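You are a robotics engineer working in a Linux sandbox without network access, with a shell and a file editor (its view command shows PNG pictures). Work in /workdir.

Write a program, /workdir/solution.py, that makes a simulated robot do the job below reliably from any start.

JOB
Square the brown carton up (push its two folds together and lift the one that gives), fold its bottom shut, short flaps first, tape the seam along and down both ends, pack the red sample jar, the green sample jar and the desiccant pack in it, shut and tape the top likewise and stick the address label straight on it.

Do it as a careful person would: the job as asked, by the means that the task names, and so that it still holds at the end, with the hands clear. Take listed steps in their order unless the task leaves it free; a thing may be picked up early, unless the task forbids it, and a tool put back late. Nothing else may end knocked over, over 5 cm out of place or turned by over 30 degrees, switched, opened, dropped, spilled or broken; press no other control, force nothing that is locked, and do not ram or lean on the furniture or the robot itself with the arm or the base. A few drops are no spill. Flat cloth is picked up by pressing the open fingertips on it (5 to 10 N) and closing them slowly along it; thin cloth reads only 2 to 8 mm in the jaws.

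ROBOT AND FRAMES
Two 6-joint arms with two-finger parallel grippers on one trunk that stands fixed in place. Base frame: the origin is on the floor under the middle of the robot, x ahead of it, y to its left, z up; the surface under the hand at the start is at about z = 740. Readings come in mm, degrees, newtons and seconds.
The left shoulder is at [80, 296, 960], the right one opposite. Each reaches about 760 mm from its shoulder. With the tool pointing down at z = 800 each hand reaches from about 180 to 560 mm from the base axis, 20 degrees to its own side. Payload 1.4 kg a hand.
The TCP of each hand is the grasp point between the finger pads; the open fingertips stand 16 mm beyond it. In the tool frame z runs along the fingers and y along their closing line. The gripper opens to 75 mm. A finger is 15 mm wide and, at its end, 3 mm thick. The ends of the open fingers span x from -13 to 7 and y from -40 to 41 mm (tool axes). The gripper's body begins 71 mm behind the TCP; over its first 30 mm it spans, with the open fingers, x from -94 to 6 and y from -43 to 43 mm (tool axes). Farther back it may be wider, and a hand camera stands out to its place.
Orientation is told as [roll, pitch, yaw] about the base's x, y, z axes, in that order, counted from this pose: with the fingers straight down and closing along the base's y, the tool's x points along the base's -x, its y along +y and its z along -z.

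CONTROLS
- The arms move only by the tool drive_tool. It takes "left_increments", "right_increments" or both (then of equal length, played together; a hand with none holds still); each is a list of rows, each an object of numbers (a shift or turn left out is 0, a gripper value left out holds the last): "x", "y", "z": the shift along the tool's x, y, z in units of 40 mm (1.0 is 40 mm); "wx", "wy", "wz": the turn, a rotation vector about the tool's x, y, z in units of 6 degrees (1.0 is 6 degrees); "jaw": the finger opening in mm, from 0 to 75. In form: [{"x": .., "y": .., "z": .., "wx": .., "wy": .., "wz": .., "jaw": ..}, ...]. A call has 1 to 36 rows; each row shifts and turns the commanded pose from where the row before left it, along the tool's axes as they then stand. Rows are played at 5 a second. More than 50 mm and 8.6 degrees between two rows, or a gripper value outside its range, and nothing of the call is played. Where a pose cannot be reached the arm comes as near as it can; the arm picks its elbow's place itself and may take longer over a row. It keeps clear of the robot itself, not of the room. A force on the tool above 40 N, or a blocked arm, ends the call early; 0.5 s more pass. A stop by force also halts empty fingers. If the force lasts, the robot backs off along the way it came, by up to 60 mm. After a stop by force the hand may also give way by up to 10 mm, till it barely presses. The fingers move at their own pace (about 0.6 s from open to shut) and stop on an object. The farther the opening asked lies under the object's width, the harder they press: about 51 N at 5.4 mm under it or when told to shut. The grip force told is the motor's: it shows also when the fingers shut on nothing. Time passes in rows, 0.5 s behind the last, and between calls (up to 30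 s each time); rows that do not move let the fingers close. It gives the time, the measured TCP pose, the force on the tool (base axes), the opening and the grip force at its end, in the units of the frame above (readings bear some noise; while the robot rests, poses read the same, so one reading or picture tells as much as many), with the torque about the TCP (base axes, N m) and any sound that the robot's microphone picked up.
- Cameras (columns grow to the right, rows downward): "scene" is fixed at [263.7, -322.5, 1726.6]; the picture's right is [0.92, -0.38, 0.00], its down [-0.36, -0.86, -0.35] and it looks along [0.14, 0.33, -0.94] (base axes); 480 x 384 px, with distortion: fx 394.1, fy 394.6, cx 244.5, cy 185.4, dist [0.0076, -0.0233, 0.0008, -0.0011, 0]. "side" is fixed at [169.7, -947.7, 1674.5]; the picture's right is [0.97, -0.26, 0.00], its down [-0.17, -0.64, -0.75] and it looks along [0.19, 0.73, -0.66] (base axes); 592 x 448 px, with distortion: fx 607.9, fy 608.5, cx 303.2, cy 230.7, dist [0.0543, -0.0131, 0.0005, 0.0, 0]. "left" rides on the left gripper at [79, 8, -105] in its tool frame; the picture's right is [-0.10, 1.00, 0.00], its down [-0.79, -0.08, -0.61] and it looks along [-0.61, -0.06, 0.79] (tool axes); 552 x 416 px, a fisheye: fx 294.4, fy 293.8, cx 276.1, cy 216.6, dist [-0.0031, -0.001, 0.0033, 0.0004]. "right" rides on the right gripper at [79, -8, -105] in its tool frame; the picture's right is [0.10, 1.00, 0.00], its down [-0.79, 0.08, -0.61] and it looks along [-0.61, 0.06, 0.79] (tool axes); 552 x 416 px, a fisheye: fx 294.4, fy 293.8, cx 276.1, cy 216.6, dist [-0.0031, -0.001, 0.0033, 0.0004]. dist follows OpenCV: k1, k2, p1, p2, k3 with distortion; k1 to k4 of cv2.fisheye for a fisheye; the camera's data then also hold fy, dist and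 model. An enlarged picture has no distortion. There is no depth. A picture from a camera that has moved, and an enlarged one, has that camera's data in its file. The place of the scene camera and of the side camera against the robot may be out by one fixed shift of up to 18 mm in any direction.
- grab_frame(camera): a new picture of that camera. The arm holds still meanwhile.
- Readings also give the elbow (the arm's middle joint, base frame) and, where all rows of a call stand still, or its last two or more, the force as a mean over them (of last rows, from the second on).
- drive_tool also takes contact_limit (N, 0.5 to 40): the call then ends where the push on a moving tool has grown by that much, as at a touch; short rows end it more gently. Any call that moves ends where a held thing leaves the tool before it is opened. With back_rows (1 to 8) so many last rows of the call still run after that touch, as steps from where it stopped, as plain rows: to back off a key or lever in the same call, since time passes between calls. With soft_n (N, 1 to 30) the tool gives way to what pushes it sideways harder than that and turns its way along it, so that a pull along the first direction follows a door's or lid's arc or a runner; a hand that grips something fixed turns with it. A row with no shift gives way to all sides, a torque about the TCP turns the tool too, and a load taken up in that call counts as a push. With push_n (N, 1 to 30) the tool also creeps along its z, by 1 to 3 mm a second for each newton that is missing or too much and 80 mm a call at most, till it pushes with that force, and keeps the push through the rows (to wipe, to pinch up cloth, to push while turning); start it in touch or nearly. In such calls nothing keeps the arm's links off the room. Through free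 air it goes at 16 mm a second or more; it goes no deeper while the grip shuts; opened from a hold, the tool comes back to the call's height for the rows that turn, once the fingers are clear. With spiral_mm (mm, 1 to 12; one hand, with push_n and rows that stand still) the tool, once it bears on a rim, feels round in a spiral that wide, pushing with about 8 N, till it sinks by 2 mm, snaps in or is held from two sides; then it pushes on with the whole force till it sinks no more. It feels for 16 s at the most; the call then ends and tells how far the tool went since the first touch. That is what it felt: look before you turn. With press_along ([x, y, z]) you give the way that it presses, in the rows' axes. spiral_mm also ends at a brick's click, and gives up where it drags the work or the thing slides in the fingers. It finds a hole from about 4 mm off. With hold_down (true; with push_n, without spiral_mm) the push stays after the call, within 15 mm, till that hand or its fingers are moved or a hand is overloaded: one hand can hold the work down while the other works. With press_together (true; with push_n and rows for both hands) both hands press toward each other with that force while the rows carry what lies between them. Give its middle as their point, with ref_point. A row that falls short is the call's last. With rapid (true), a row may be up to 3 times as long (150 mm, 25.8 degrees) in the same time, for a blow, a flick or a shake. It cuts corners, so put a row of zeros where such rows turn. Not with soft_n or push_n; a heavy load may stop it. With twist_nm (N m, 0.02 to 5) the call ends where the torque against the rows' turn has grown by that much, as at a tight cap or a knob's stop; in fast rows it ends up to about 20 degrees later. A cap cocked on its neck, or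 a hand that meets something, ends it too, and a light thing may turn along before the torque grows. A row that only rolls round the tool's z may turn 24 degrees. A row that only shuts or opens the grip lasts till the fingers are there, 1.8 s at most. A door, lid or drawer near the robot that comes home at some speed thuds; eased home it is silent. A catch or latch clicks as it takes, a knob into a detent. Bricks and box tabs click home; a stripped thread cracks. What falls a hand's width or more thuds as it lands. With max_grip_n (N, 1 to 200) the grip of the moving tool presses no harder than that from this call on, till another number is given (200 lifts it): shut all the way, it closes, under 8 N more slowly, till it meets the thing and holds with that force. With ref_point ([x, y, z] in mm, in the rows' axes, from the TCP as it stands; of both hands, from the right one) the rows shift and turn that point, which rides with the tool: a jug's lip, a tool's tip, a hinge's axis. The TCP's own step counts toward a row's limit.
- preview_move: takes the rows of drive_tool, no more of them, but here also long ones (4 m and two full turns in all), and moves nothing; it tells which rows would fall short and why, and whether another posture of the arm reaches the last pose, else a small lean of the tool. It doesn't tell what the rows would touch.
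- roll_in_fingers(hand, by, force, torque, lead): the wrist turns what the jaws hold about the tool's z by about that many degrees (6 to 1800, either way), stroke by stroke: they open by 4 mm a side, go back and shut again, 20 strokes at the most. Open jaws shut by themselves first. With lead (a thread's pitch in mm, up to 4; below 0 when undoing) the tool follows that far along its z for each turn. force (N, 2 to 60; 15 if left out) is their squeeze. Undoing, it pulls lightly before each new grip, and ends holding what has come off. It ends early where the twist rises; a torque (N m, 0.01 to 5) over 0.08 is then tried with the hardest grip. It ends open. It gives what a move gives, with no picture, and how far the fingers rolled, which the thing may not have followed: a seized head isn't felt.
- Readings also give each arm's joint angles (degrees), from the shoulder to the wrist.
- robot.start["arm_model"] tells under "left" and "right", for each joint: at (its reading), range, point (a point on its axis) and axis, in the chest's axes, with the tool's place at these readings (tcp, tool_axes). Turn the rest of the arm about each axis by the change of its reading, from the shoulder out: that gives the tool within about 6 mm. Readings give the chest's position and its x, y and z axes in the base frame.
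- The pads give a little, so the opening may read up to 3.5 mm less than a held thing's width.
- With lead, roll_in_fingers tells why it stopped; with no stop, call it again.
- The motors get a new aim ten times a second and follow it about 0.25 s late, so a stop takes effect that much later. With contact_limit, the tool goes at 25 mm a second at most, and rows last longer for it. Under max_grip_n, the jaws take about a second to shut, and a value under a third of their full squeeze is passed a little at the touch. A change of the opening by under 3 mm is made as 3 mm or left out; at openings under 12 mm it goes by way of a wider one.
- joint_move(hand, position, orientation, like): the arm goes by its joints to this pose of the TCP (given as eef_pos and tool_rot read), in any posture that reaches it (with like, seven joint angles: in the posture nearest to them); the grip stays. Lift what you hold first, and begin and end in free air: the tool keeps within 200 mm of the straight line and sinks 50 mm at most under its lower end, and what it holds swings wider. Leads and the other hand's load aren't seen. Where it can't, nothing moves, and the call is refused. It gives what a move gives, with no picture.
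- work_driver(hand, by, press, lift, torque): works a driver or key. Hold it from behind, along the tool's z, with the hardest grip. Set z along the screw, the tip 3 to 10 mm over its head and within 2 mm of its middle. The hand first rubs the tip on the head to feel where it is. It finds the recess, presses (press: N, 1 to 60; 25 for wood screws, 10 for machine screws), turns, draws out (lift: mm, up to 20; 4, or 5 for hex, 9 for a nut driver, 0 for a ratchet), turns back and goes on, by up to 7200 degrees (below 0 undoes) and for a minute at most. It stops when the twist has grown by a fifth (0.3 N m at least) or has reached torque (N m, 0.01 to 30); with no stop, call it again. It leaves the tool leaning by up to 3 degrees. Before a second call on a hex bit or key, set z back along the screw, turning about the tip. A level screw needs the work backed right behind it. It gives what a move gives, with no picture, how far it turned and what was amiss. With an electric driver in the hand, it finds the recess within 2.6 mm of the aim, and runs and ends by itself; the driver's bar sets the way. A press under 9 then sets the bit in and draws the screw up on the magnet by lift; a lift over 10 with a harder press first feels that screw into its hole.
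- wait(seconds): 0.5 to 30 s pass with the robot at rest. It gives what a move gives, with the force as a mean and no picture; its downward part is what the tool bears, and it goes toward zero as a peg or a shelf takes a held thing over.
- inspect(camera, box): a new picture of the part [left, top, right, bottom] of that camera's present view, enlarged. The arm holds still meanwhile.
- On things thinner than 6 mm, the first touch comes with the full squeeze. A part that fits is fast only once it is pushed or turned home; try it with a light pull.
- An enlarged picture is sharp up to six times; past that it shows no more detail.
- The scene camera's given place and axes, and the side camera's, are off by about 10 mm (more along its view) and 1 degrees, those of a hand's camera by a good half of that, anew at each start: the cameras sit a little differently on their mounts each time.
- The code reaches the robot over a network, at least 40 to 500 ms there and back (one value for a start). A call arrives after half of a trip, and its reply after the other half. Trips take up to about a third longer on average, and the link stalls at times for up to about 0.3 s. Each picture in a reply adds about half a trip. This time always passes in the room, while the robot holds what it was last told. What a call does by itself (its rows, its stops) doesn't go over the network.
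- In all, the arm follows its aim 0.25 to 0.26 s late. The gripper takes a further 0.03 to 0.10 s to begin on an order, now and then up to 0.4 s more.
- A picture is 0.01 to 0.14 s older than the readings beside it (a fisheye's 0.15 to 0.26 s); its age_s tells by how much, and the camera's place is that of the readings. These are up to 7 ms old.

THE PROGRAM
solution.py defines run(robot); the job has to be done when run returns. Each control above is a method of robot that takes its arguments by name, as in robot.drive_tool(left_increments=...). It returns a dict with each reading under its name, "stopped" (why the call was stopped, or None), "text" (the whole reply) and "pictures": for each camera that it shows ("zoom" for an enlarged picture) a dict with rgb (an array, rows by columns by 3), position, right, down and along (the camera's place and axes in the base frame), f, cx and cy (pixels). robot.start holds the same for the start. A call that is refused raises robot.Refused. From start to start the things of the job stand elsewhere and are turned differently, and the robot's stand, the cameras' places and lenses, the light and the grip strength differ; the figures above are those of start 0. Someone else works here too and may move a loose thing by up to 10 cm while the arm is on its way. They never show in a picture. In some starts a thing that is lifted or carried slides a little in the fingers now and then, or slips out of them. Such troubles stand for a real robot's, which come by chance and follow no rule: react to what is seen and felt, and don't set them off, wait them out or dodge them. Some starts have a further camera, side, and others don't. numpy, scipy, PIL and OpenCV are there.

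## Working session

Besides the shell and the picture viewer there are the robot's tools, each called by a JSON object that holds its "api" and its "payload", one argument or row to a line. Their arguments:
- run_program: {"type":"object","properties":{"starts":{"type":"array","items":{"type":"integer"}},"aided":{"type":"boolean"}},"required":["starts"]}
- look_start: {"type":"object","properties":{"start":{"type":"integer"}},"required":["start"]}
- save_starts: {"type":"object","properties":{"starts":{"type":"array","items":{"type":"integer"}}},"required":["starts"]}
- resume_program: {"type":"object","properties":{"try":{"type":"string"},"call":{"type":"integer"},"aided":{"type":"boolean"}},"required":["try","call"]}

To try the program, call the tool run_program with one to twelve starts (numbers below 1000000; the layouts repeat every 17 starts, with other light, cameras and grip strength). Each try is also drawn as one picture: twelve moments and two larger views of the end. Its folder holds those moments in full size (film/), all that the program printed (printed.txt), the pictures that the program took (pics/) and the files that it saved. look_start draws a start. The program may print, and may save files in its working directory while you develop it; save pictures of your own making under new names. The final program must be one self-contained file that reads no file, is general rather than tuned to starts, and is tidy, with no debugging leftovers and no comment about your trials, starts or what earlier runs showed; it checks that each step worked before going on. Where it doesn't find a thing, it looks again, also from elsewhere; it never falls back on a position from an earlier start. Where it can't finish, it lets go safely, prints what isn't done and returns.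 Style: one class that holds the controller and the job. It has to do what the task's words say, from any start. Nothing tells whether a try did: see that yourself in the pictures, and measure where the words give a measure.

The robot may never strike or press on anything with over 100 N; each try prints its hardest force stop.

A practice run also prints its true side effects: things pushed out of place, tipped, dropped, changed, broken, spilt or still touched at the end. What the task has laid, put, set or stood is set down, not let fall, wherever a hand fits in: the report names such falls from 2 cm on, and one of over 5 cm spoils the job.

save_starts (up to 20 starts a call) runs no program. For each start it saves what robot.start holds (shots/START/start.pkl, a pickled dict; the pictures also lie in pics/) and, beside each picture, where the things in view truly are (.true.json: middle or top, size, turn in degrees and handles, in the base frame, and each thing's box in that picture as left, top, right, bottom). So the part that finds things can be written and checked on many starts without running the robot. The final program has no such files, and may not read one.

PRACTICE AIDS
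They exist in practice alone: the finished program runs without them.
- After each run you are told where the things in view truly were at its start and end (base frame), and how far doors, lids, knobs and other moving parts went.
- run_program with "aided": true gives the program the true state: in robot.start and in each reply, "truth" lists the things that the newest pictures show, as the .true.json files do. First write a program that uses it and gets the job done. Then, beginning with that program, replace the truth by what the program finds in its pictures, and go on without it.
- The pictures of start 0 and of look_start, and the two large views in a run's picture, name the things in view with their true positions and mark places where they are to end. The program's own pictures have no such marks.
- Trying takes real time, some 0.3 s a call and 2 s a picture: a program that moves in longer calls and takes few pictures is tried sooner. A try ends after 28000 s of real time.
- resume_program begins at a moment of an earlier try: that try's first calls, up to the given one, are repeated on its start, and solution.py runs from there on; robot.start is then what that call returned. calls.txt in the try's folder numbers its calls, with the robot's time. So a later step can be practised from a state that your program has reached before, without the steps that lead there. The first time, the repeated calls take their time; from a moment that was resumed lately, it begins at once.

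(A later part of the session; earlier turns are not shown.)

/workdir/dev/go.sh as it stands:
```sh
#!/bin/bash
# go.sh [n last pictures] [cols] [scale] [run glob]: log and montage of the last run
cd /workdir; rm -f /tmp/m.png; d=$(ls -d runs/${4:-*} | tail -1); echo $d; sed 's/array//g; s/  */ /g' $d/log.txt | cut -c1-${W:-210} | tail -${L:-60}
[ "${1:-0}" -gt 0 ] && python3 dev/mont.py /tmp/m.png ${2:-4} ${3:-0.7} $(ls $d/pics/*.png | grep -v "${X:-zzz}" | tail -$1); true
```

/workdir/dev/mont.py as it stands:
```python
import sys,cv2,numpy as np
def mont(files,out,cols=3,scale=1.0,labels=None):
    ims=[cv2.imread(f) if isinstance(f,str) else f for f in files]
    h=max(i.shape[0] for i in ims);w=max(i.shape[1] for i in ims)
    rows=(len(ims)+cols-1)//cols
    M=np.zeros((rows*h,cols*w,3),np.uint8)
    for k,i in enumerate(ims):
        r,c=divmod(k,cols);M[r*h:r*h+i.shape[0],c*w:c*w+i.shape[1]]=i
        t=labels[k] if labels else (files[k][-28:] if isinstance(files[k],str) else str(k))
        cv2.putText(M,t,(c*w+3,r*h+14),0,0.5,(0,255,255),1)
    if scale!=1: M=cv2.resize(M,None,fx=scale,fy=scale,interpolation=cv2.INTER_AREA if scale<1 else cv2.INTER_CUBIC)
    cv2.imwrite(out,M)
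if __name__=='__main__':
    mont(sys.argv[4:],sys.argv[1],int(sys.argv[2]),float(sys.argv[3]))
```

{"api": "resume_program", "payload": {
  "try": "067_start0",
  "call": 200,
  "aided": true
}}

```text
start 0: the program ran to its end; ended at 487 s after 47 calls; force stops 0; side effects: none; picture: runs/076_start0/film.png
truly, at the start (base frame, mm): brown carton middle [412.0, -70.0, 742.0], turned -90.0 degrees; red sample jar middle [300.0, 237.0, 760.0], turned 121.0 degrees; brown carton inside top [367.0, -70.0, 823.0], turned -90.0 degrees; green sample jar middle [424.0, 189.0, 760.0], turned -6.0 degrees; desiccant pack middle [430.0, 304.0, 752.0], turned -174.0 degrees; address label middle [527.0, 190.0, 815.0], turned -90.0 degrees; brown carton left bottom flap middle [325.0, -35.0, 748.0], turned to 0.0 degrees (shut 90.0, open 0.0); brown carton front bottom flap middle [321.0, -70.0, 742.0], turned to 0.0 degrees (shut 90.0, open 0.0); brown carton left wall middle [412.0, -35.0, 748.0], turned to 2.0 degrees (shut 90.0, open 0.0); brown carton back bottom flap middle [321.0, -230.0, 751.0], turned to 0.0 degrees (shut 90.0, open 0.0); brown carton right bottom flap middle [324.0, -265.0, 745.0], turned to -0.0 degrees (shut 90.0, open 0.0); brown carton back wall middle [412.0, -230.0, 751.0], turned to 178.0 degrees (shut 90.0, open 0.0); brown carton left top flap middle [499.0, -35.0, 748.0], turned to 0.0 degrees (shut 90.0, open 0.0); brown carton front top flap middle [503.0, -70.0, 742.0], turned to 0.0 degrees (shut 90.0, open 0.0); brown carton right wall middle [412.0, -265.0, 745.0], turned to 2.0 degrees (shut 90.0, open 0.0); brown carton back top flap middle [503.0, -230.0, 751.0], turned to 0.0 degrees (shut 90.0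, open 0.0)
truly, at the end (base frame, mm): brown carton middle [416.0, -197.0, 871.0], turned -32.0 degrees; red sample jar middle [300.0, 237.0, 760.0], turned 121.0 degrees; brown carton inside top [459.0, -127.0, 916.0], turned -32.0 degrees; green sample jar middle [424.0, 189.0, 760.0], turned -6.0 degrees; desiccant pack middle [430.0, 304.0, 752.0], turned -174.0 degrees; address label middle [527.0, 190.0, 815.0], turned -90.0 degrees; brown carton front bottom flap middle [437.0, -162.0, 922.0], turned to 90.2 degrees (shut 90.0, open 0.0); label feeder middle [553.0, 190.0, 777.0], turned -90.0 degrees; brown carton left bottom flap middle [395.0, -89.0, 918.0], turned to 90.0 degrees (shut 90.0, open 0.0); brown carton left wall middle [362.0, -67.0, 871.0], turned to 88.0 degrees (shut 90.0, open 0.0); brown carton back bottom flap middle [485.0, -95.0, 922.0], turned to 90.3 degrees (shut 90.0, open 0.0); brown carton right bottom flap middle [526.0, -167.0, 918.0], turned to 90.0 degrees (shut 90.0, open 0.0); brown carton back wall middle [506.0, -60.0, 871.0], turned to 92.0 degrees (shut 90.0, open 0.0); brown carton right wall middle [560.0, -190.0, 871.0], turned to 88.0 degrees (shut 90.0, open 0.0); brown carton front top flap middle [416.0, -196.0, 780.0], turned to 0.8 degrees (shut 90.0, open 0.0)
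truly, parts that move: brown carton left bottom flap turns from 90 (shut) to 0 (open) degrees: 0 at the start, 0 to 90 on the way, 90 at the end; brown carton front bottom flap turns from 90 (shut) to 0 (open) degrees: 0 at the start, 0 to 90.3 on the way, 90.2 at the end; brown carton left wall turns from 90 (shut) to 0 (open) degrees: 2 at the start, 2 to 88.8 on the way, 88 at the end; brown carton back bottom flap turns from 90 (shut) to 0 (open) degrees: 0 at the start, 0 to 90.3 on the way, 90.3 at the end; brown carton right bottom flap turns from 90 (shut) to 0 (open) degrees: -0 at the start, -0 to 90 on the way, 90 at the end; brown carton back wall turns from 90 (shut) to 0 (open) degrees: 178 at the start, 91.2 to 178 on the way, 92 at the end; brown carton left top flap turns from 90 (shut) to 0 (open) degrees: 0 at the start, 0 to 0 on the way, 0 at the end; brown carton front top flap turns from 90 (shut) to 0 (open) degrees: 0 at the start, 0 to 1 on the way, 0.8 at the end
```

```bash
cd /workdir && wc -l src/*.py dev/*.py && L=60 W=170 bash dev/go.sh 11 4 0.7
```

```text
   274 src/a_head.py
   274 src/b_arm.py
   426 src/c_see.py
   228 src/d_erect.py
   304 src/e_close.py
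    91 src/f_fill.py
     5 src/z_tail.py
    35 dev/col.py
    62 dev/dry.py
     6 dev/ed.py
    24 dev/fake.py
     5 dev/full.py
    87 dev/hz.py
   147 dev/job.py
    65 dev/kin.py
     8 dev/lab.py
    22 dev/look.py
    14 dev/mont.py
    26 dev/ov.py
  1602 dev/packer.py
    69 dev/plan.py
    13 dev/remeasure.py
   145 dev/rig.py
    80 dev/see.py
    31 dev/vis.py
  4043 total
runs/076_start0
 sight False [36.5 -0.2 9.4] [-0. 0.1 -0. ] was [35. 0. 0.] [-0. 0.1 -0. ]
 sight True [36.9 -0.9 9.4] [ 0. -0.2 -0. ] was [36.5 -0.2 9.4] [-0. 0.1 -0. ]
#215 SOUND heard: rip
#216 SOUND heard: rip
#218 SOUND heard: rip
#219 probe tape:1448 bbf=90 fbf=90 lbf=90 rbf=90 [ 449.8 -130.3 -32.4] z=871 tilt=90?
#219 l tip=[388.2 -91.3 927. ] e=[-1. 0.7 2.2] er=[0.1 0.4 0. ] F=[ 0.1 0.2 16.2] w=45.6
#219 r tip=[ 534.2 -178.5 1132.2] e=[ 1.9 0.6 -2.3] er=[-0.1 0.2 -0.1] F=[2.5 0.5 5.6] w=21.8
 roller,centre,handle [102.9 1. 9.7] [123.3 1.3 159.1] [ 86.2 1.6 246.8] z axis [-0. -1. 0.]
 TRUE centre,handle [125.9 -3.3 159.1] [ 88.8 -0.5 247.1] tilt 89 yaw -39.0 -32.0
#220 SOUND heard: rip
#223 SOUND heard: rip, rip, rip, rip, rip
#227 probe tape:1458 bbf=90 fbf=90 lbf=90 rbf=90 rw=88 [ 449.8 -130.3 -32.4] z=871 tilt=90
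#227 l tip=[ 446. -120.8 927. ] e=[4.3 1. 3. ] er=[ 0.3 -0.4 0.7] F=[ 2.6 -1.3 13.5] w=0.0
#227 r tip=[ 215.5 32.2 1049.1] e=[0. 1. 3.1] er=[0.5 0.3 0.1] F=[-0.4 0.1 -3. ] w=21.8
 roller,centre,handle [-147.7 1.7 -15. ] [-233.9 1. 108.7] [-320.6 0.7 148.2] z axis [ 0. -1. -0.]
 TRUE centre,handle [-231.2 5.9 108.1] [-316.9 8.9 148.1] tilt 90 yaw -34.0 -32.0
#228 SOUND heard: rip
#229 probe tape:1460 bbf=90 fbf=90 lbf=90 rbf=90 rw=88 [ 451.8 -130.8 -32.4] z=871 tilt=90
#229 l tip=[ 448. -121.6 926.8] e=[6.2 0.3 2.8] er=[ 0.1 -0.9 0.8] F=[-1.4 -0.2 11.7] w=0.0
#229 r tip=[ 227. 22.5 1045. ] e=[-1. -0.3 -0.8] er=[-0.9 0. -0.4] F=[-5.2 4.6 -3.5] w=21.8
 roller,centre,handle [-130.5 -3.7 -16.5] [-218.7 -1.4 105.7] [-306.1 -0.3 143.7] z axis [-0. -1. 0.]
 TRUE centre,handle [-218.6 2.6 106.1] [-305.3 7.3 144.1] tilt 89 yaw -35.0 -32.0
#230 SOUND heard: rip
#231 probe tape:1462 bbf=90 fbf=90 lbf=90 rbf=90 rw=88 [ 451.8 -130.8 -32.4] z=871 tilt=90
#231 l tip=[ 448. -121.6 926.8] e=[6.2 0.3 2.8] er=[ 0.1 -0.9 0.8] F=[-1.3 0.3 11. ] w=0.0
#231 r tip=[ 223.2 26.7 1001.1] e=[1. 0.1 1.8] er=[-0.3 0.1 -0.2] F=[-2.7 2.8 -1.6] w=21.8
 roller,centre,handle [-130. -0.5 -53.9] [-223.7 0.4 64.2] [-312.6 0.8 98.2] z axis [-0. -1. 0.]
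 TRUE centre,handle [-223.8 5.2 65.1] [-311.6 8.1 100.1] tilt 90 yaw -34.0 -32.0
#232 SOUND heard: snap
#233 probe tape:1464 bbf=90 fbf=90 lbf=90 rbf=90 rw=88 [ 453.8 -132.3 -32.4] z=871 tilt=90
#233 l tip=[ 449.4 -122.2 926.2] e=[ 7.5 -0.3 2.1] er=[ 0. -1.2 0.9] F=[-0.4 0.1 11.1] w=0.0
#233 r tip=[ 270.7 -6.7 1041.5] e=[-1.2 -0.4 -4.2] er=[-0.6 -0.9 0. ] F=[-4.1 3. -6.4] w=21.8
 roller,centre,handle [-128.4 -1.1 -58.3] [-173.6 -1. 85.5] [-244.5 -1. 149.2] z axis [ 0. -1. 0.]
 TRUE centre,handle [-177.5 2.9 86.1] [-246.5 5.7 151.1] tilt 90 yaw -34.0 -32.0
#235 probe tape:1466 bbf=90 fbf=90 lbf=90 rbf=90 rw=88 [ 453.8 -132.3 -32.4] z=871 tilt=90
#235 l tip=[ 449.4 -122.2 926.2] e=[ 7.5 -0.3 2.1] er=[ 0. -1.2 0.9] F=[-1.2 0.9 12.3] w=0.0
#235 r tip=[ 215.9 27.6 1023.9] e=[-1.2 -2.4 -5.4] er=[-0.8 0.3 0.2] F=[ 1.4 -3.4 -3.9] w=21.8
 roller,centre,handle [-169.3 -4.4 -61. ] [-234.2 -2.8 75.1] [-313.4 -2.4 128.1] z axis [ 0. -1. 0.]
 TRUE centre,handle [-237.2 2.1 74.1] [-314.8 5.5 129.1] tilt 89 yaw -35.0 -32.0
#247 seen [ 455 -133 -31 93 79 90 75 92] | bbf=90 fbf=90 lbf=90 rbf=90 rw=88 [ 453.8 -132.3 -32.4] z=871 tilt=90
== tape call 247 t=486.4
```

```bash
cd /workdir && cat src/a_head.py src/b_arm.py
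```

```text
"""Erect, pack, tape and label a carton with two soft-jointed arms.

Lengths are in mm, angles in degrees, forces in N, all in the base frame.  A waypoint is
(position, axes, wrench): where the tool is to stand and what it is to exert there.  The joints
are springs, so a wrench is made by commanding them past the waypoint.  A set of boxes is
(centres, axes, half sizes).
"""
import warnings
from functools import partial
from itertools import combinations, product

import cv2
import numpy as np
from scipy.ndimage import map_coordinates
from scipy.sparse.csgraph import dijkstra
from scipy.spatial.distance import cdist
from scipy.spatial.transform import Rotation

LEFT, RIGHT = HANDS = ('left', 'right')
LYING, INVERTED, UPRIGHT = 'lying', 'inverted', 'upright'
HINGE = {INVERTED: 181.5, UPRIGHT: 104.4}
GOODS = 'red', 'green', 'pack'
TAPING = -35
SLOTS = {'red': (TAPING, 72, 45), 'green': (TAPING, 15, 10), 'pack': (90, 62, 30)}
HOME = np.array([455., -130])
OTHER = {LEFT: RIGHT, RIGHT: LEFT}
SIDE = {LEFT: 1, RIGHT: -1}
SHOULDER = {hand: np.array([60, 300. * SIDE[hand], 960]) for hand in HANDS}
JOINT_LOW = np.array([-148., -88, 2, -88, 2, -118])
JOINT_HIGH = np.array([173., 118, 175, 88, 178, 118])
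STIFFNESS = np.array([80., 80, 80, 10, 10, 10])
FLEX = .085
SAG = np.array([0, 2.5, -1, 5.5, 1.5, 0]) / 1000
DOWN = np.diag([-1., 1, -1])
EX, EY, EZ = np.eye(3)
TIP, OUTER = np.array([-3., 0, 16]), np.array([-3., -37.5, 16])
PARKED = {LEFT: np.array([-25., -4, 106, 66, 34, -79]), RIGHT: np.array([-33., -39, 104, 70, 36, 61])}
BALL = 42
STAND = (np.array([(35., 0, 660), (-55, 0, 1000), (-55, 0, 1600)]), np.array([np.eye(3)] * 3),
         np.array([(125., 450, 200), (35, 35, 400), (130, 170, 250)]))
TABLE = 740.
CARD = 3.4
LENS = np.array([79., 0, -105])
CORNERS = np.array(list(product((-1, 1), repeat=3)))


def require(condition, otherwise):
    if not condition:
        raise RuntimeError(otherwise)


def vec(*values):
    return np.array(values, float)


def cs(angle):
    return np.cos(np.radians(angle)), np.sin(np.radians(angle))


def rx(angle):
    c, s = cs(angle)
    return np.array([[1, 0, 0], [0, c, -s], [0, s, c]])


def ry(angle):
    c, s = cs(angle)
    return np.array([[c, 0, s], [0, 1, 0], [-s, 0, c]])


def rz(angle):
    c, s = cs(angle)
    return np.array([[c, -s, 0], [s, c, 0], [0, 0, 1]])


def turned(rotvec):
    return Rotation.from_rotvec(np.radians(rotvec)).as_matrix()


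def rotvec(axes):
    return np.degrees(Rotation.from_matrix(axes).as_rotvec())


def norm(v):
    return np.linalg.norm(v, axis=-1)


def wrap(angle, period=360):
    return (angle + period / 2) % period - period / 2


def aim(heading, pitch, roll=0):
    """Tool axes that point along a heading, pitched up from straight down."""
    return rz(heading) @ ry(-pitch) @ DOWN @ rz(roll)


def way(point, axes, force=(0, 0, 0), at=TIP, torque=(0, 0, 0)):
    """Waypoint that puts the tool's point `at` on `point` and exerts `force` there."""
    arm = axes @ at
    return point - arm, axes, np.r_[force, np.cross(arm / 1000, force) + torque]


def spot(place, point):
    """A point given in the frame of a place (x, y, heading) on the table."""
    return vec(*place[:2], TABLE) + np.asarray(point) @ rz(place[2]).T


def moved(place, x, y, turn=0):
    return vec(*spot(place, (x, y, 0))[:2], place[2] + turn)


def local(place, point, axes, force=(0, 0, 0), at=TIP, torque=(0, 0, 0)):
    """A waypoint given in the frame of a place."""
    turn = rz(place[2])
    return way(spot(place, point), turn @ axes, turn @ force, at, turn @ torque)


def shifted(waypoint, shift):
    return (waypoint[0] + shift, *waypoint[1:])


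def both(*moments):
    """Each hand's path from a series of moments, which give each hand a waypoint."""
    return {hand: [moment[hand] for moment in moments] for hand in moments[0]}


def box(centre, heading, half):
    return vec(centre), rz(heading)[None], vec(half)


def joined(sets):
    return tuple(map(np.concatenate, zip(*sets)))


def corners(boxes):
    return boxes[0][:, None] + (CORNERS * boxes[2][:, None]) @ boxes[1].transpose(0, 2, 1)


def drum(x, y, radius, low, high):
    return np.array([(x + radius * cs(a)[0], y + radius * cs(a)[1], z) for a in range(0, 360, 12) for z in (low, high)])


def forward(hand, q):
    """Tool position and axes, and the joints' places and axes."""
    g = -SIDE[hand]
    base = rz(g * q[0])
    shoulder = SHOULDER[hand] + base[:, 0] * 20
    elbow = shoulder + base @ ry(q[1]) @ (0, 0, 264)
    wrist = elbow + base @ ry(q[1] + q[2]) @ (-60, 0, 245)
    bent = base @ ry(q[1] + q[2] + q[3])
    neck = wrist + bent[:, 2] * 74
    axes = bent @ rx(g * (q[4] - 90)) @ rz(g * q[5])
    places = np.array([SHOULDER[hand], shoulder, elbow, wrist, neck, neck])
    pins = np.array([g * EZ, base[:, 1], base[:, 1], base[:, 1], g * bent[:, 0], g * axes[:, 2]])
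    return neck + axes @ (44, 0, 166.3), axes, places, pins


def inverse(hand, position, axes):
    """Joint angles for a tool pose, and how many mm of reach are left."""
    g = -SIDE[hand]
    neck = position - axes @ (44, 0, 166.3) - SHOULDER[hand]
    heading = np.degrees(np.arctan2(neck[1], neck[0]))
    local = rz(-heading) @ axes
    pitch = (np.degrees(np.arctan2(local[0, 2], local[2, 2])) + 60) % 360 - 60
    sway = -np.degrees(np.arcsin(np.clip(local[1, 2], -1, 1)))
    rest = (ry(pitch) @ rx(sway)).T @ local
    out, up = np.hypot(*neck[:2]) - 20 - 74 * cs(pitch)[1], neck[2] - 74 * cs(pitch)[0]
    span, fore = np.hypot(out, up), np.hypot(245, 60)
    bend = np.arccos(np.clip((span ** 2 - 264 ** 2 - fore ** 2) / (2 * 264 * fore), -1, 1))
    lift = np.degrees(np.arctan2(out, up) - np.arctan2(fore * np.sin(bend), 264 + fore * np.cos(bend)))
    elbow = np.degrees(bend + np.arctan2(60, 245))
    roll = np.degrees(np.arctan2(rest[1, 0], rest[0, 0]))
    return vec(g * heading, lift, elbow, pitch - lift - elbow, 90 + g * sway, g * roll), 264 + fore - span


def yielding(hand, q, wrench=np.zeros(6)):
    """Degrees by which the links sag under the hand's weight, and by which the joints give under a wrench."""
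    position, axes, places, pins = forward(hand, q)
    levers = np.cross(pins, position - places)
    sag = -SAG * (levers - np.cross(pins, axes @ (36, 0, 100)))[:, 2]
    return sag, np.degrees((levers @ wrench[:3] / 1000 + pins @ wrench[3:]) / STIFFNESS) * (1 + FLEX)


def panels(centre, axes, shear, flaps):
    """The carton's twelve boards.  Its x runs along the seam and its z along the tube;
    flaps[end][wall] counts the walls at -y, +x, +y, -x, and end 1 is at +z."""
    slant = vec(-cs(shear)[0], cs(shear)[1], 0) * 80
    corners = [-115 * EX - slant, 115 * EX - slant, 115 * EX + slant, -115 * EX + slant]
    boards = []
    for k in range(4):
        a, b = corners[k], corners[(k + 1) % 4]
        length, middle, rise = norm(b - a), (a + b) / 2, (50.5, 47)[k % 2]
        along = (b - a) / length
        out = vec(along[1], -along[0], 0)
        boards.append((middle + out * CARD / 2, np.c_[along, out, EZ], (length / 2, CARD / 2, rise)))
        for end, z in enumerate((-EZ, EZ)):
            c, s = cs(flaps[end][k])
            free, face = z * c - out * s, out * c + z * s
            boards.append((middle + z * rise + free * 40 + face * CARD / 2, np.c_[along, face, free],
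                           (length / 2 - 3, CARD / 2, 40)))
    centres, frames, halves = map(np.array, zip(*boards))
    return centre + centres @ axes.T, axes @ frames, halves


def distance(points, boxes):
    """Signed distance from each point to the nearest box."""
    over = abs((points[None] - boxes[0][:, None]) @ boxes[1]) - boxes[2][:, None]
    return (norm(np.maximum(over, 0)) + np.minimum(over.max(2), 0)).min(0)


def off_line(points, a, b):
    """Least distance of the points from a line segment."""
    share = np.clip((points - a) @ (b - a) / ((b - a) @ (b - a)), 0, 1)
    return norm(points - a - share[:, None] * (b - a)).min()


def cast(boxes, eye, rays):
    """How many ray lengths from the eye each ray meets its first box, and which."""
    origin = np.einsum('bi,bij->bj', eye - boxes[0], boxes[1])[:, None]
    local = rays @ boxes[1] + 1e-12
    a, b = (-boxes[2][:, None] - origin) / local, (boxes[2][:, None] - origin) / local
    enter, leave = np.minimum(a, b).max(2), np.maximum(a, b).min(2)
    hits = np.where((enter <= leave) & (enter > 0), enter, np.inf)
    return hits.min(0), hits.argmin(0)


def project(camera, points):
    local = (points - camera['position']) @ camera['axes']
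    k = camera.get('dist', np.zeros(5))
    if camera.get('model') == 'fisheye':
        radius = np.maximum(norm(local[..., :2]), 1e-9)
        t = np.arctan2(radius, local[..., 2])
        flat = local[..., :2] * (t * np.polyval([*k[::-1], 1], t * t) / radius)[..., None]
    else:
        flat = np.clip(local[..., :2] / np.maximum(local[..., 2:], 1), -1.5, 1.5)
        x, y = flat[..., 0], flat[..., 1]
        r2 = x * x + y * y
        skew = np.stack([2 * k[2] * x * y + k[3] * (r2 + 2 * x * x), k[2] * (r2 + 2 * y * y) + 2 * k[3] * x * y], -1)
        flat = flat * np.polyval([k[4], k[1], k[0], 1], r2)[..., None] + skew
    return flat * (camera['f'], camera.get('fy', camera['f'])) + (camera['cx'], camera['cy'])


def sample(image, pixels):
    return map_coordinates(image, [pixels[..., 1], pixels[..., 0]], order=1, cval=np.nan)


def ramp(value, low, high):
    return np.clip((value - low) / (high - low), 0, 1)


def climb(score, x, steps, rounds=5):
    """Pattern search for the highest score."""
    x = vec(*x)
    best = score(x)
    for level in range(rounds):
        for _ in range(8):
            before = best
            for step in np.diag(steps) / 2 ** level:
                for trial in (x + step, x - step):
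                    value = score(trial)
                    if value > best:
                        x, best = trial, value
                        break
            if best == before:
                break
    return x, best


ROLLER, BALANCE = vec(235.5, -32.5, 0), vec(115, 10, 0)
FORWARD, REVERSED = (np.zeros(3), ry(-25) @ DOWN), (35 * EX, rz(180) @ ry(22) @ DOWN)
GUN = np.r_[drum(128, 26.5, 54, -29, 29), drum(235.5, -32.5, 12, -29, 29)[::5],
            [(x, y, z) for x, y in ((-60, 0), (100, -30), (160, -40), (200, -45), (225, -5)) for z in (-20, 20)]]
ROLL = [(hue, drum(128, 26.5, radius, z, z)) for hue, radius, z in (('orange', 53, 53), ('dark', 37, 54), ('blue', 35.2, 54.5))]
SOLIDS = {'red': [('red', drum(0, 0, 25, 0, 40))], 'green': [('green', drum(0, 0, 25, 0, 40))],
          'gun': [('blue', CORNERS * (62, 11, 14) + (3, -2, 29)), *ROLL]}
class Packer:
    """The arm controller, the vision and the job."""

    def __init__(self, robot):
        self.robot = robot
        self.reading = robot.start
        self.given = {name: {k: v for k, v in picture.items() if k != 'rgb'} | {'size': picture['rgb'].shape[1::-1]}
                      for name, picture in robot.start['pictures'].items()}
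        self.offset = {hand: np.zeros(6) for hand in HANDS}
        self.base = {hand: (SHOULDER[hand], np.eye(3)) for hand in HANDS}
        self.mount = {name: np.zeros(6) for name in (*HANDS, 'scene')}
        self.jaw = {hand: robot.start[hand + '_grip_width'] for hand in HANDS}
        self.load = {hand: np.zeros((0, 3)) for hand in HANDS}
        self.things = {'anything': box((500, 0, TABLE), 0, (400, 700, 80)),
                       'wall': box((400, 700, 1000), 0, (600, 130, 600))}
        self.place, self.packed, self.grasp = {}, [], None
        self.stance, self.carton, self.rival = LYING, None, None
        self.clouds = {}
        self.random = np.random.default_rng(0)
        self.command, self.target = {}, {}
        self.resync()

    # ---- readings and motion

    def joints(self, hand):
        return np.delete(vec(*self.reading[hand + '_joint angles']), 2)

    def pose(self, hand, q=None):
        """Where the tool truly stands at these joint readings, or now."""
        if q is None:
            q = self.joints(hand) + FLEX * (self.joints(hand) - self.command[hand])
        q = q + self.offset[hand]
        position, axes = forward(hand, q + yielding(hand, q)[0])[:2]
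        origin, tilt = self.base[hand]
        return origin + tilt @ (position - SHOULDER[hand]), tilt @ axes

    def point(self, hand, at=TIP):
        position, axes = self.pose(hand)
        return position + axes @ at

    def width(self, hand):
        return self.reading[hand + '_grip_width']

    def miss(self, hand):
        """How far the fingertips are from their waypoint."""
        return norm(self.point(hand) - self.target[hand][0] - self.target[hand][1] @ TIP)

    def resync(self):
        """After a stop the commanded pose of both hands is the measured one."""
        for hand in HANDS:
            self.command[hand] = self.joints(hand)
            self.target[hand] = (*self.pose(hand), np.zeros(6))

    def solve(self, hand, waypoint):
        """Joint command for a waypoint, and its margin to the arm's limits."""
        position, axes, wrench = waypoint
        origin, tilt = self.base[hand]
        q, spare = inverse(hand, SHOULDER[hand] + (position - origin) @ tilt, tilt.T @ axes)
        sag, give = yielding(hand, q, wrench)
        q = q - sag - self.offset[hand]
        both = np.array([q, q + give])
        return q + give, min((both - JOINT_LOW).min(), (JOINT_HIGH - both).min(), both[:, 2].min() - 20, spare)

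    def drive(self, **arguments):
        self.reading = self.robot.drive_tool(**arguments)
        if self.reading['stopped'] or 'out of reach' in self.reading['text']:
            self.resync()
            raise RuntimeError(self.reading['stopped'] or 'a move fell short')

    def play(self, paths, jaw=None):
        """Play equally long lists of joint commands."""
        jaw = jaw if isinstance(jaw, dict) else dict.fromkeys(paths, jaw)
        for first in range(0, len(next(iter(paths.values()))), 36):
            arguments = {}
            for hand, path in paths.items():
                poses = [forward(hand, q)[:2] for q in (self.command[hand], *path[first:first + 36])]
                rows = [dict(zip(('x', 'y', 'z', 'wx', 'wy', 'wz'),
                                 np.r_[(b[0] - a[0]) @ a[1] / 40, rotvec(a[1].T @ b[1]) / 6].tolist()))
                        for a, b in zip(poses, poses[1:])]
                if jaw.get(hand) is not None:
                    self.jaw[hand] = rows[0]['jaw'] = float(jaw[hand])
                arguments[hand + '_increments'] = rows
                self.command[hand] = path[first:first + 36][-1]
            self.drive(**arguments)

    @staticmethod
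    def rows_between(hand, q0, q1, step, turn):
        a, b = forward(hand, q0), forward(hand, q1)
        return max(norm(b[0] - a[0]) / step, norm(rotvec(a[1].T @ b[1])) / turn)

    def move(self, paths, step=15, turn=6, hold=0, jaw=None):
        """Take the hands together through their waypoints along straight lines."""
        paths = {hand: path if isinstance(path, list) else [path] for hand, path in paths.items()}
        commands = {hand: [] for hand in paths}
        for leg in zip(*paths.values()):
            ends = {hand: (self.target[hand], end) for hand, end in zip(paths, leg)}
            count = 1 + int(max(max(norm(b[0] - a[0]) / step, norm(rotvec(a[1].T @ b[1])) / turn,
                                    self.rows_between(hand, self.solve(hand, a)[0], self.solve(hand, b)[0], 2 * step, 6))
                                for hand, (a, b) in ends.items()))
            for hand, (a, b) in ends.items():
                swing = rotvec(a[1].T @ b[1])
                for f in np.arange(1, count + 1) / count:
                    q, margin = self.solve(hand, (a[0] + (b[0] - a[0]) * f, a[1] @ turned(swing * f),
                                                  a[2] + (b[2] - a[2]) * f))
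                    if margin < 0:
                        self.resync_targets()
                        raise RuntimeError(f'the {hand} hand cannot reach {b[0].round()}')
                    commands[hand].append(q)
                self.target[hand] = b
        self.play({hand: path + path[-1:] * hold for hand, path in commands.items()}, jaw)

    def resync_targets(self):
        for hand in HANDS:
            self.target[hand] = (*self.pose(hand, self.command[hand]), np.zeros(6))

    def nudge(self, hand, shift, **options):
        """Move by a shift, and stop pushing."""
        self.move({hand: (self.target[hand][0] + shift, self.target[hand][1], np.zeros(6))}, **options)

    def grip(self, hand, opening, **options):
        self.jaw[hand] = opening
        self.drive(**{hand + '_increments': [{'jaw': float(opening)}] * 2}, **options)

    def pinch_card(self, hand):
        self.grip(hand, 0)
        require(1.5 < self.width(hand) < 8, 'the flap is not in the fingers')

    # ---- clearance and routes

    def cloud(self, opening):
        """Points on the hand's surface, in the tool frame."""
        opening = 5 * round(opening / 5)
        if opening not in self.clouds:
            points = []
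            for z in (16, 6, -6, -18, -32, -45, -58):
                heel = np.interp(-z, [-16, 8, 27, 38, 45], [-8, -33, -57, -79, -100])
                half = opening / 2 + np.interp(-z, [-16, 4, 25, 60], [3, 7, 25, 25])
                points += [(x, y, z) for x in np.linspace(heel, 2, 2 + int(-heel / 22))
                           for y in {half, -half, opening / 2, -opening / 2}]
            points += [(x, y, z) for x in np.linspace(-94, 6, 6) for y in np.linspace(-48, 48, 5) for z in (-71, -101)]
            points += [(33 * cs(a)[0] - 44, 33 * cs(a)[1], z) for z in (-120, -145, -170) for a in range(0, 360, 45)]
            points += [(x, y, z) for x in (65, 95) for y in (-22, 22) for z in (-95, -125)]
            points += [(79 - 100 * f, 0, -115 - 20 * f) for f in np.linspace(0, 1, 6)]
            self.clouds[opening] = np.array(points)
        return self.clouds[opening]

    def body(self, hand, waypoint=None, q=None, opening=None):
        """Points on the hand, on its load and along the arm, and the hand's clearance to its own arm."""
        if q is None:
            q = self.joints(hand) if waypoint is None else self.solve(hand, (*waypoint[:2], np.zeros(6)))[0]
        position, axes = self.pose(hand, q)
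        places = forward(hand, q + self.offset[hand])[2]
        cloud, load = (position + points @ axes.T
                       for points in (self.cloud(self.jaw[hand] if opening is None else opening), self.load[hand]))
        arm = [places[k] + (places[k + 1] - places[k]) * i / n for k, n in ((1, 5), (2, 6), (3, 2)) for i in range(n)]
        points = np.r_[cloud, load]
        own = min(off_line(points, places[0] - 100 * EZ, places[0]) - 65, off_line(points, *places[1:3]) - 45)
        return cloud, load, np.array([*arm, places[4]]), own

    @staticmethod
    def apart(a, b):
        """Clearance between two bodies, less the margins that the robot itself insists on."""
        parts = product(zip(a, (7, -5, 66)), zip(b, (7, -5, 66)))
        return min(cdist(u, v).min(initial=np.inf) - r - s for (u, r), (v, s) in parts)

    @staticmethod
    def gaps(body, things):
        """Clearance of a body to the table, to the robot itself and to each thing."""
        points, radii = np.r_[body[:3]], np.repeat([0, 0, BALL], [len(part) for part in body[:3]])
        gaps = [(distance(points, thing) - radii).min() for thing in (STAND, *things)]
        return vec((points[:, 2] - radii).min() - TABLE, min(body[3], gaps[0]), *gaps[1:])

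    def route(self, hand, goal, margin=25):
        """Joint waypoints of a free path; near its ends it may be as tight as they are."""
        other = joined(self.body(OTHER[hand], q=q)[:3] for q in (None, self.command[OTHER[hand]]))
        start, weight = self.command[hand], vec(8, 8, 6, 4, 3, 2)

        def gaps(q):
            body = self.body(hand, q=q)
            return np.r_[self.gaps(body, self.things.values()), self.apart(body, other)]

        def free(q):
            lengths = norm((q - [start, goal]) * weight)
            if lengths.min() > 25 and ((q < JOINT_LOW + 2).any() or (q > JOINT_HIGH - 2).any() or q[2] < 20):
                return False
            return (gaps(q) >= np.minimum(margin, (ends - 3 + .1 * lengths[:, None]).min(0))).all()

        def clear(path):
            for a, b in zip(path, path[1:]):
                count = int(norm((b - a) * weight) / 20) + 1
                if not all(free(a + (b - a) * (i + 1) / count) for i in self.random.permutation(count)):
                    return False
            return True

        ends = np.array([gaps(start), gaps(goal)])
        if clear([start, goal]):
            return [start, goal]
        best, shortest = None, np.inf
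        for k in range(2500):
            spread = self.random.uniform(30, 150 + k / 3) / weight / 2
            shares = ([self.random.random()], [.1, .9], [0, .5, 1])[k % 3 if k > 300 else k % 2]
            path = [start, *[start + (goal - start) * f + self.random.normal(size=6) * spread for f in shares], goal]
            length = norm(np.diff(path, axis=0) * weight).sum()
            if length < shortest and all(map(free, path[1:-1])) and clear(path):
                best, shortest = path, length
            if best and k > 120:
                return best
        raise RuntimeError(f'no free way for the {hand} hand')

    def transit(self, hand, waypoint, jaw=None, step=40):
        """Go through free air to a waypoint."""
        goal, margin = self.solve(hand, waypoint)
        if margin < 0:
            raise RuntimeError(f'the {hand} hand cannot reach {waypoint[0].round()}')
        if jaw is not None:
            self.jaw[hand] = max(jaw, self.jaw[hand])
        path, commands = self.route(hand, goal), []
        for a, b in zip(path, path[1:]):
            probe = np.linspace(a, b, 13)
            count = 1 + int(12 * max(self.rows_between(hand, u, v, step, 8) for u, v in zip(probe, probe[1:])))
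            commands += [*np.linspace(a, b, count + 1)[1:], b]
        self.target[hand] = waypoint
        self.play({hand: commands}, jaw)

    def room(self, paths, without=('carton',), opening=None, enough=-np.inf):
        """The least reach margin, in degrees, or half clearance along the hands' waypoints."""
        least = min(self.solve(hand, waypoint)[1] for hand, path in paths.items() for waypoint in path)
        things = [boxes for name, boxes in self.things.items() if name not in without]
        for moment in zip(*paths.values()):
            if least < enough:
                break
            bodies = [self.body(hand, waypoint, opening=opening) for hand, waypoint in zip(paths, moment)]
            for body in bodies:
                gaps = self.gaps(body, things)
                least = min(least, gaps[1:].min() / 2, gaps[0] + 18)
            if len(bodies) == 2:
                least = min(least, self.apart(*bodies) / 2)
        return least

    def best(self, options, plan, good=8, least=0, **settings):
        """The first of the options whose plan has room enough, else the one with the most, else None."""
        best = None
        for option in options:
            room = self.room(plan(option), enough=least, **settings)
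            if room > least:
                best, least = option, room
            if least >= good:
                break
        return best

    def choose(self, options, plan, **settings):
        option = self.best(options, plan, **settings)
        require(option is not None, 'no posture fits')
        return option

    def park(self, *hands):
        """Take the hands aside, to where their cameras watch the carton."""
        for hand in hands or sorted(HANDS, key=lambda hand: -self.point(hand)[2]):
            if norm(self.command[hand] - PARKED[hand]) > 1:
                self.transit(hand, (*self.pose(hand, PARKED[hand]), np.zeros(6)))

    def approach(self, waypoints, jaw):
        """Bring the hands up to the carton, and make sure that it is still in its place."""
        for hand, waypoint in waypoints.items():
            self.transit(hand, waypoint, jaw[hand] if isinstance(jaw, dict) else jaw)
        self.glance(*waypoints)

    def anchor(self, hand):
        """Make the robot's own commanded pose equal to ours."""
        position, axes = forward(hand, self.command[hand])[:2]
        angles = Rotation.from_matrix(axes @ DOWN).as_euler('xyz', degrees=True)
        self.reading = self.robot.joint_move(hand=hand, position=position.tolist(), orientation=angles.tolist(),
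                                             like=np.insert(self.command[hand], 2, 0).tolist())
```

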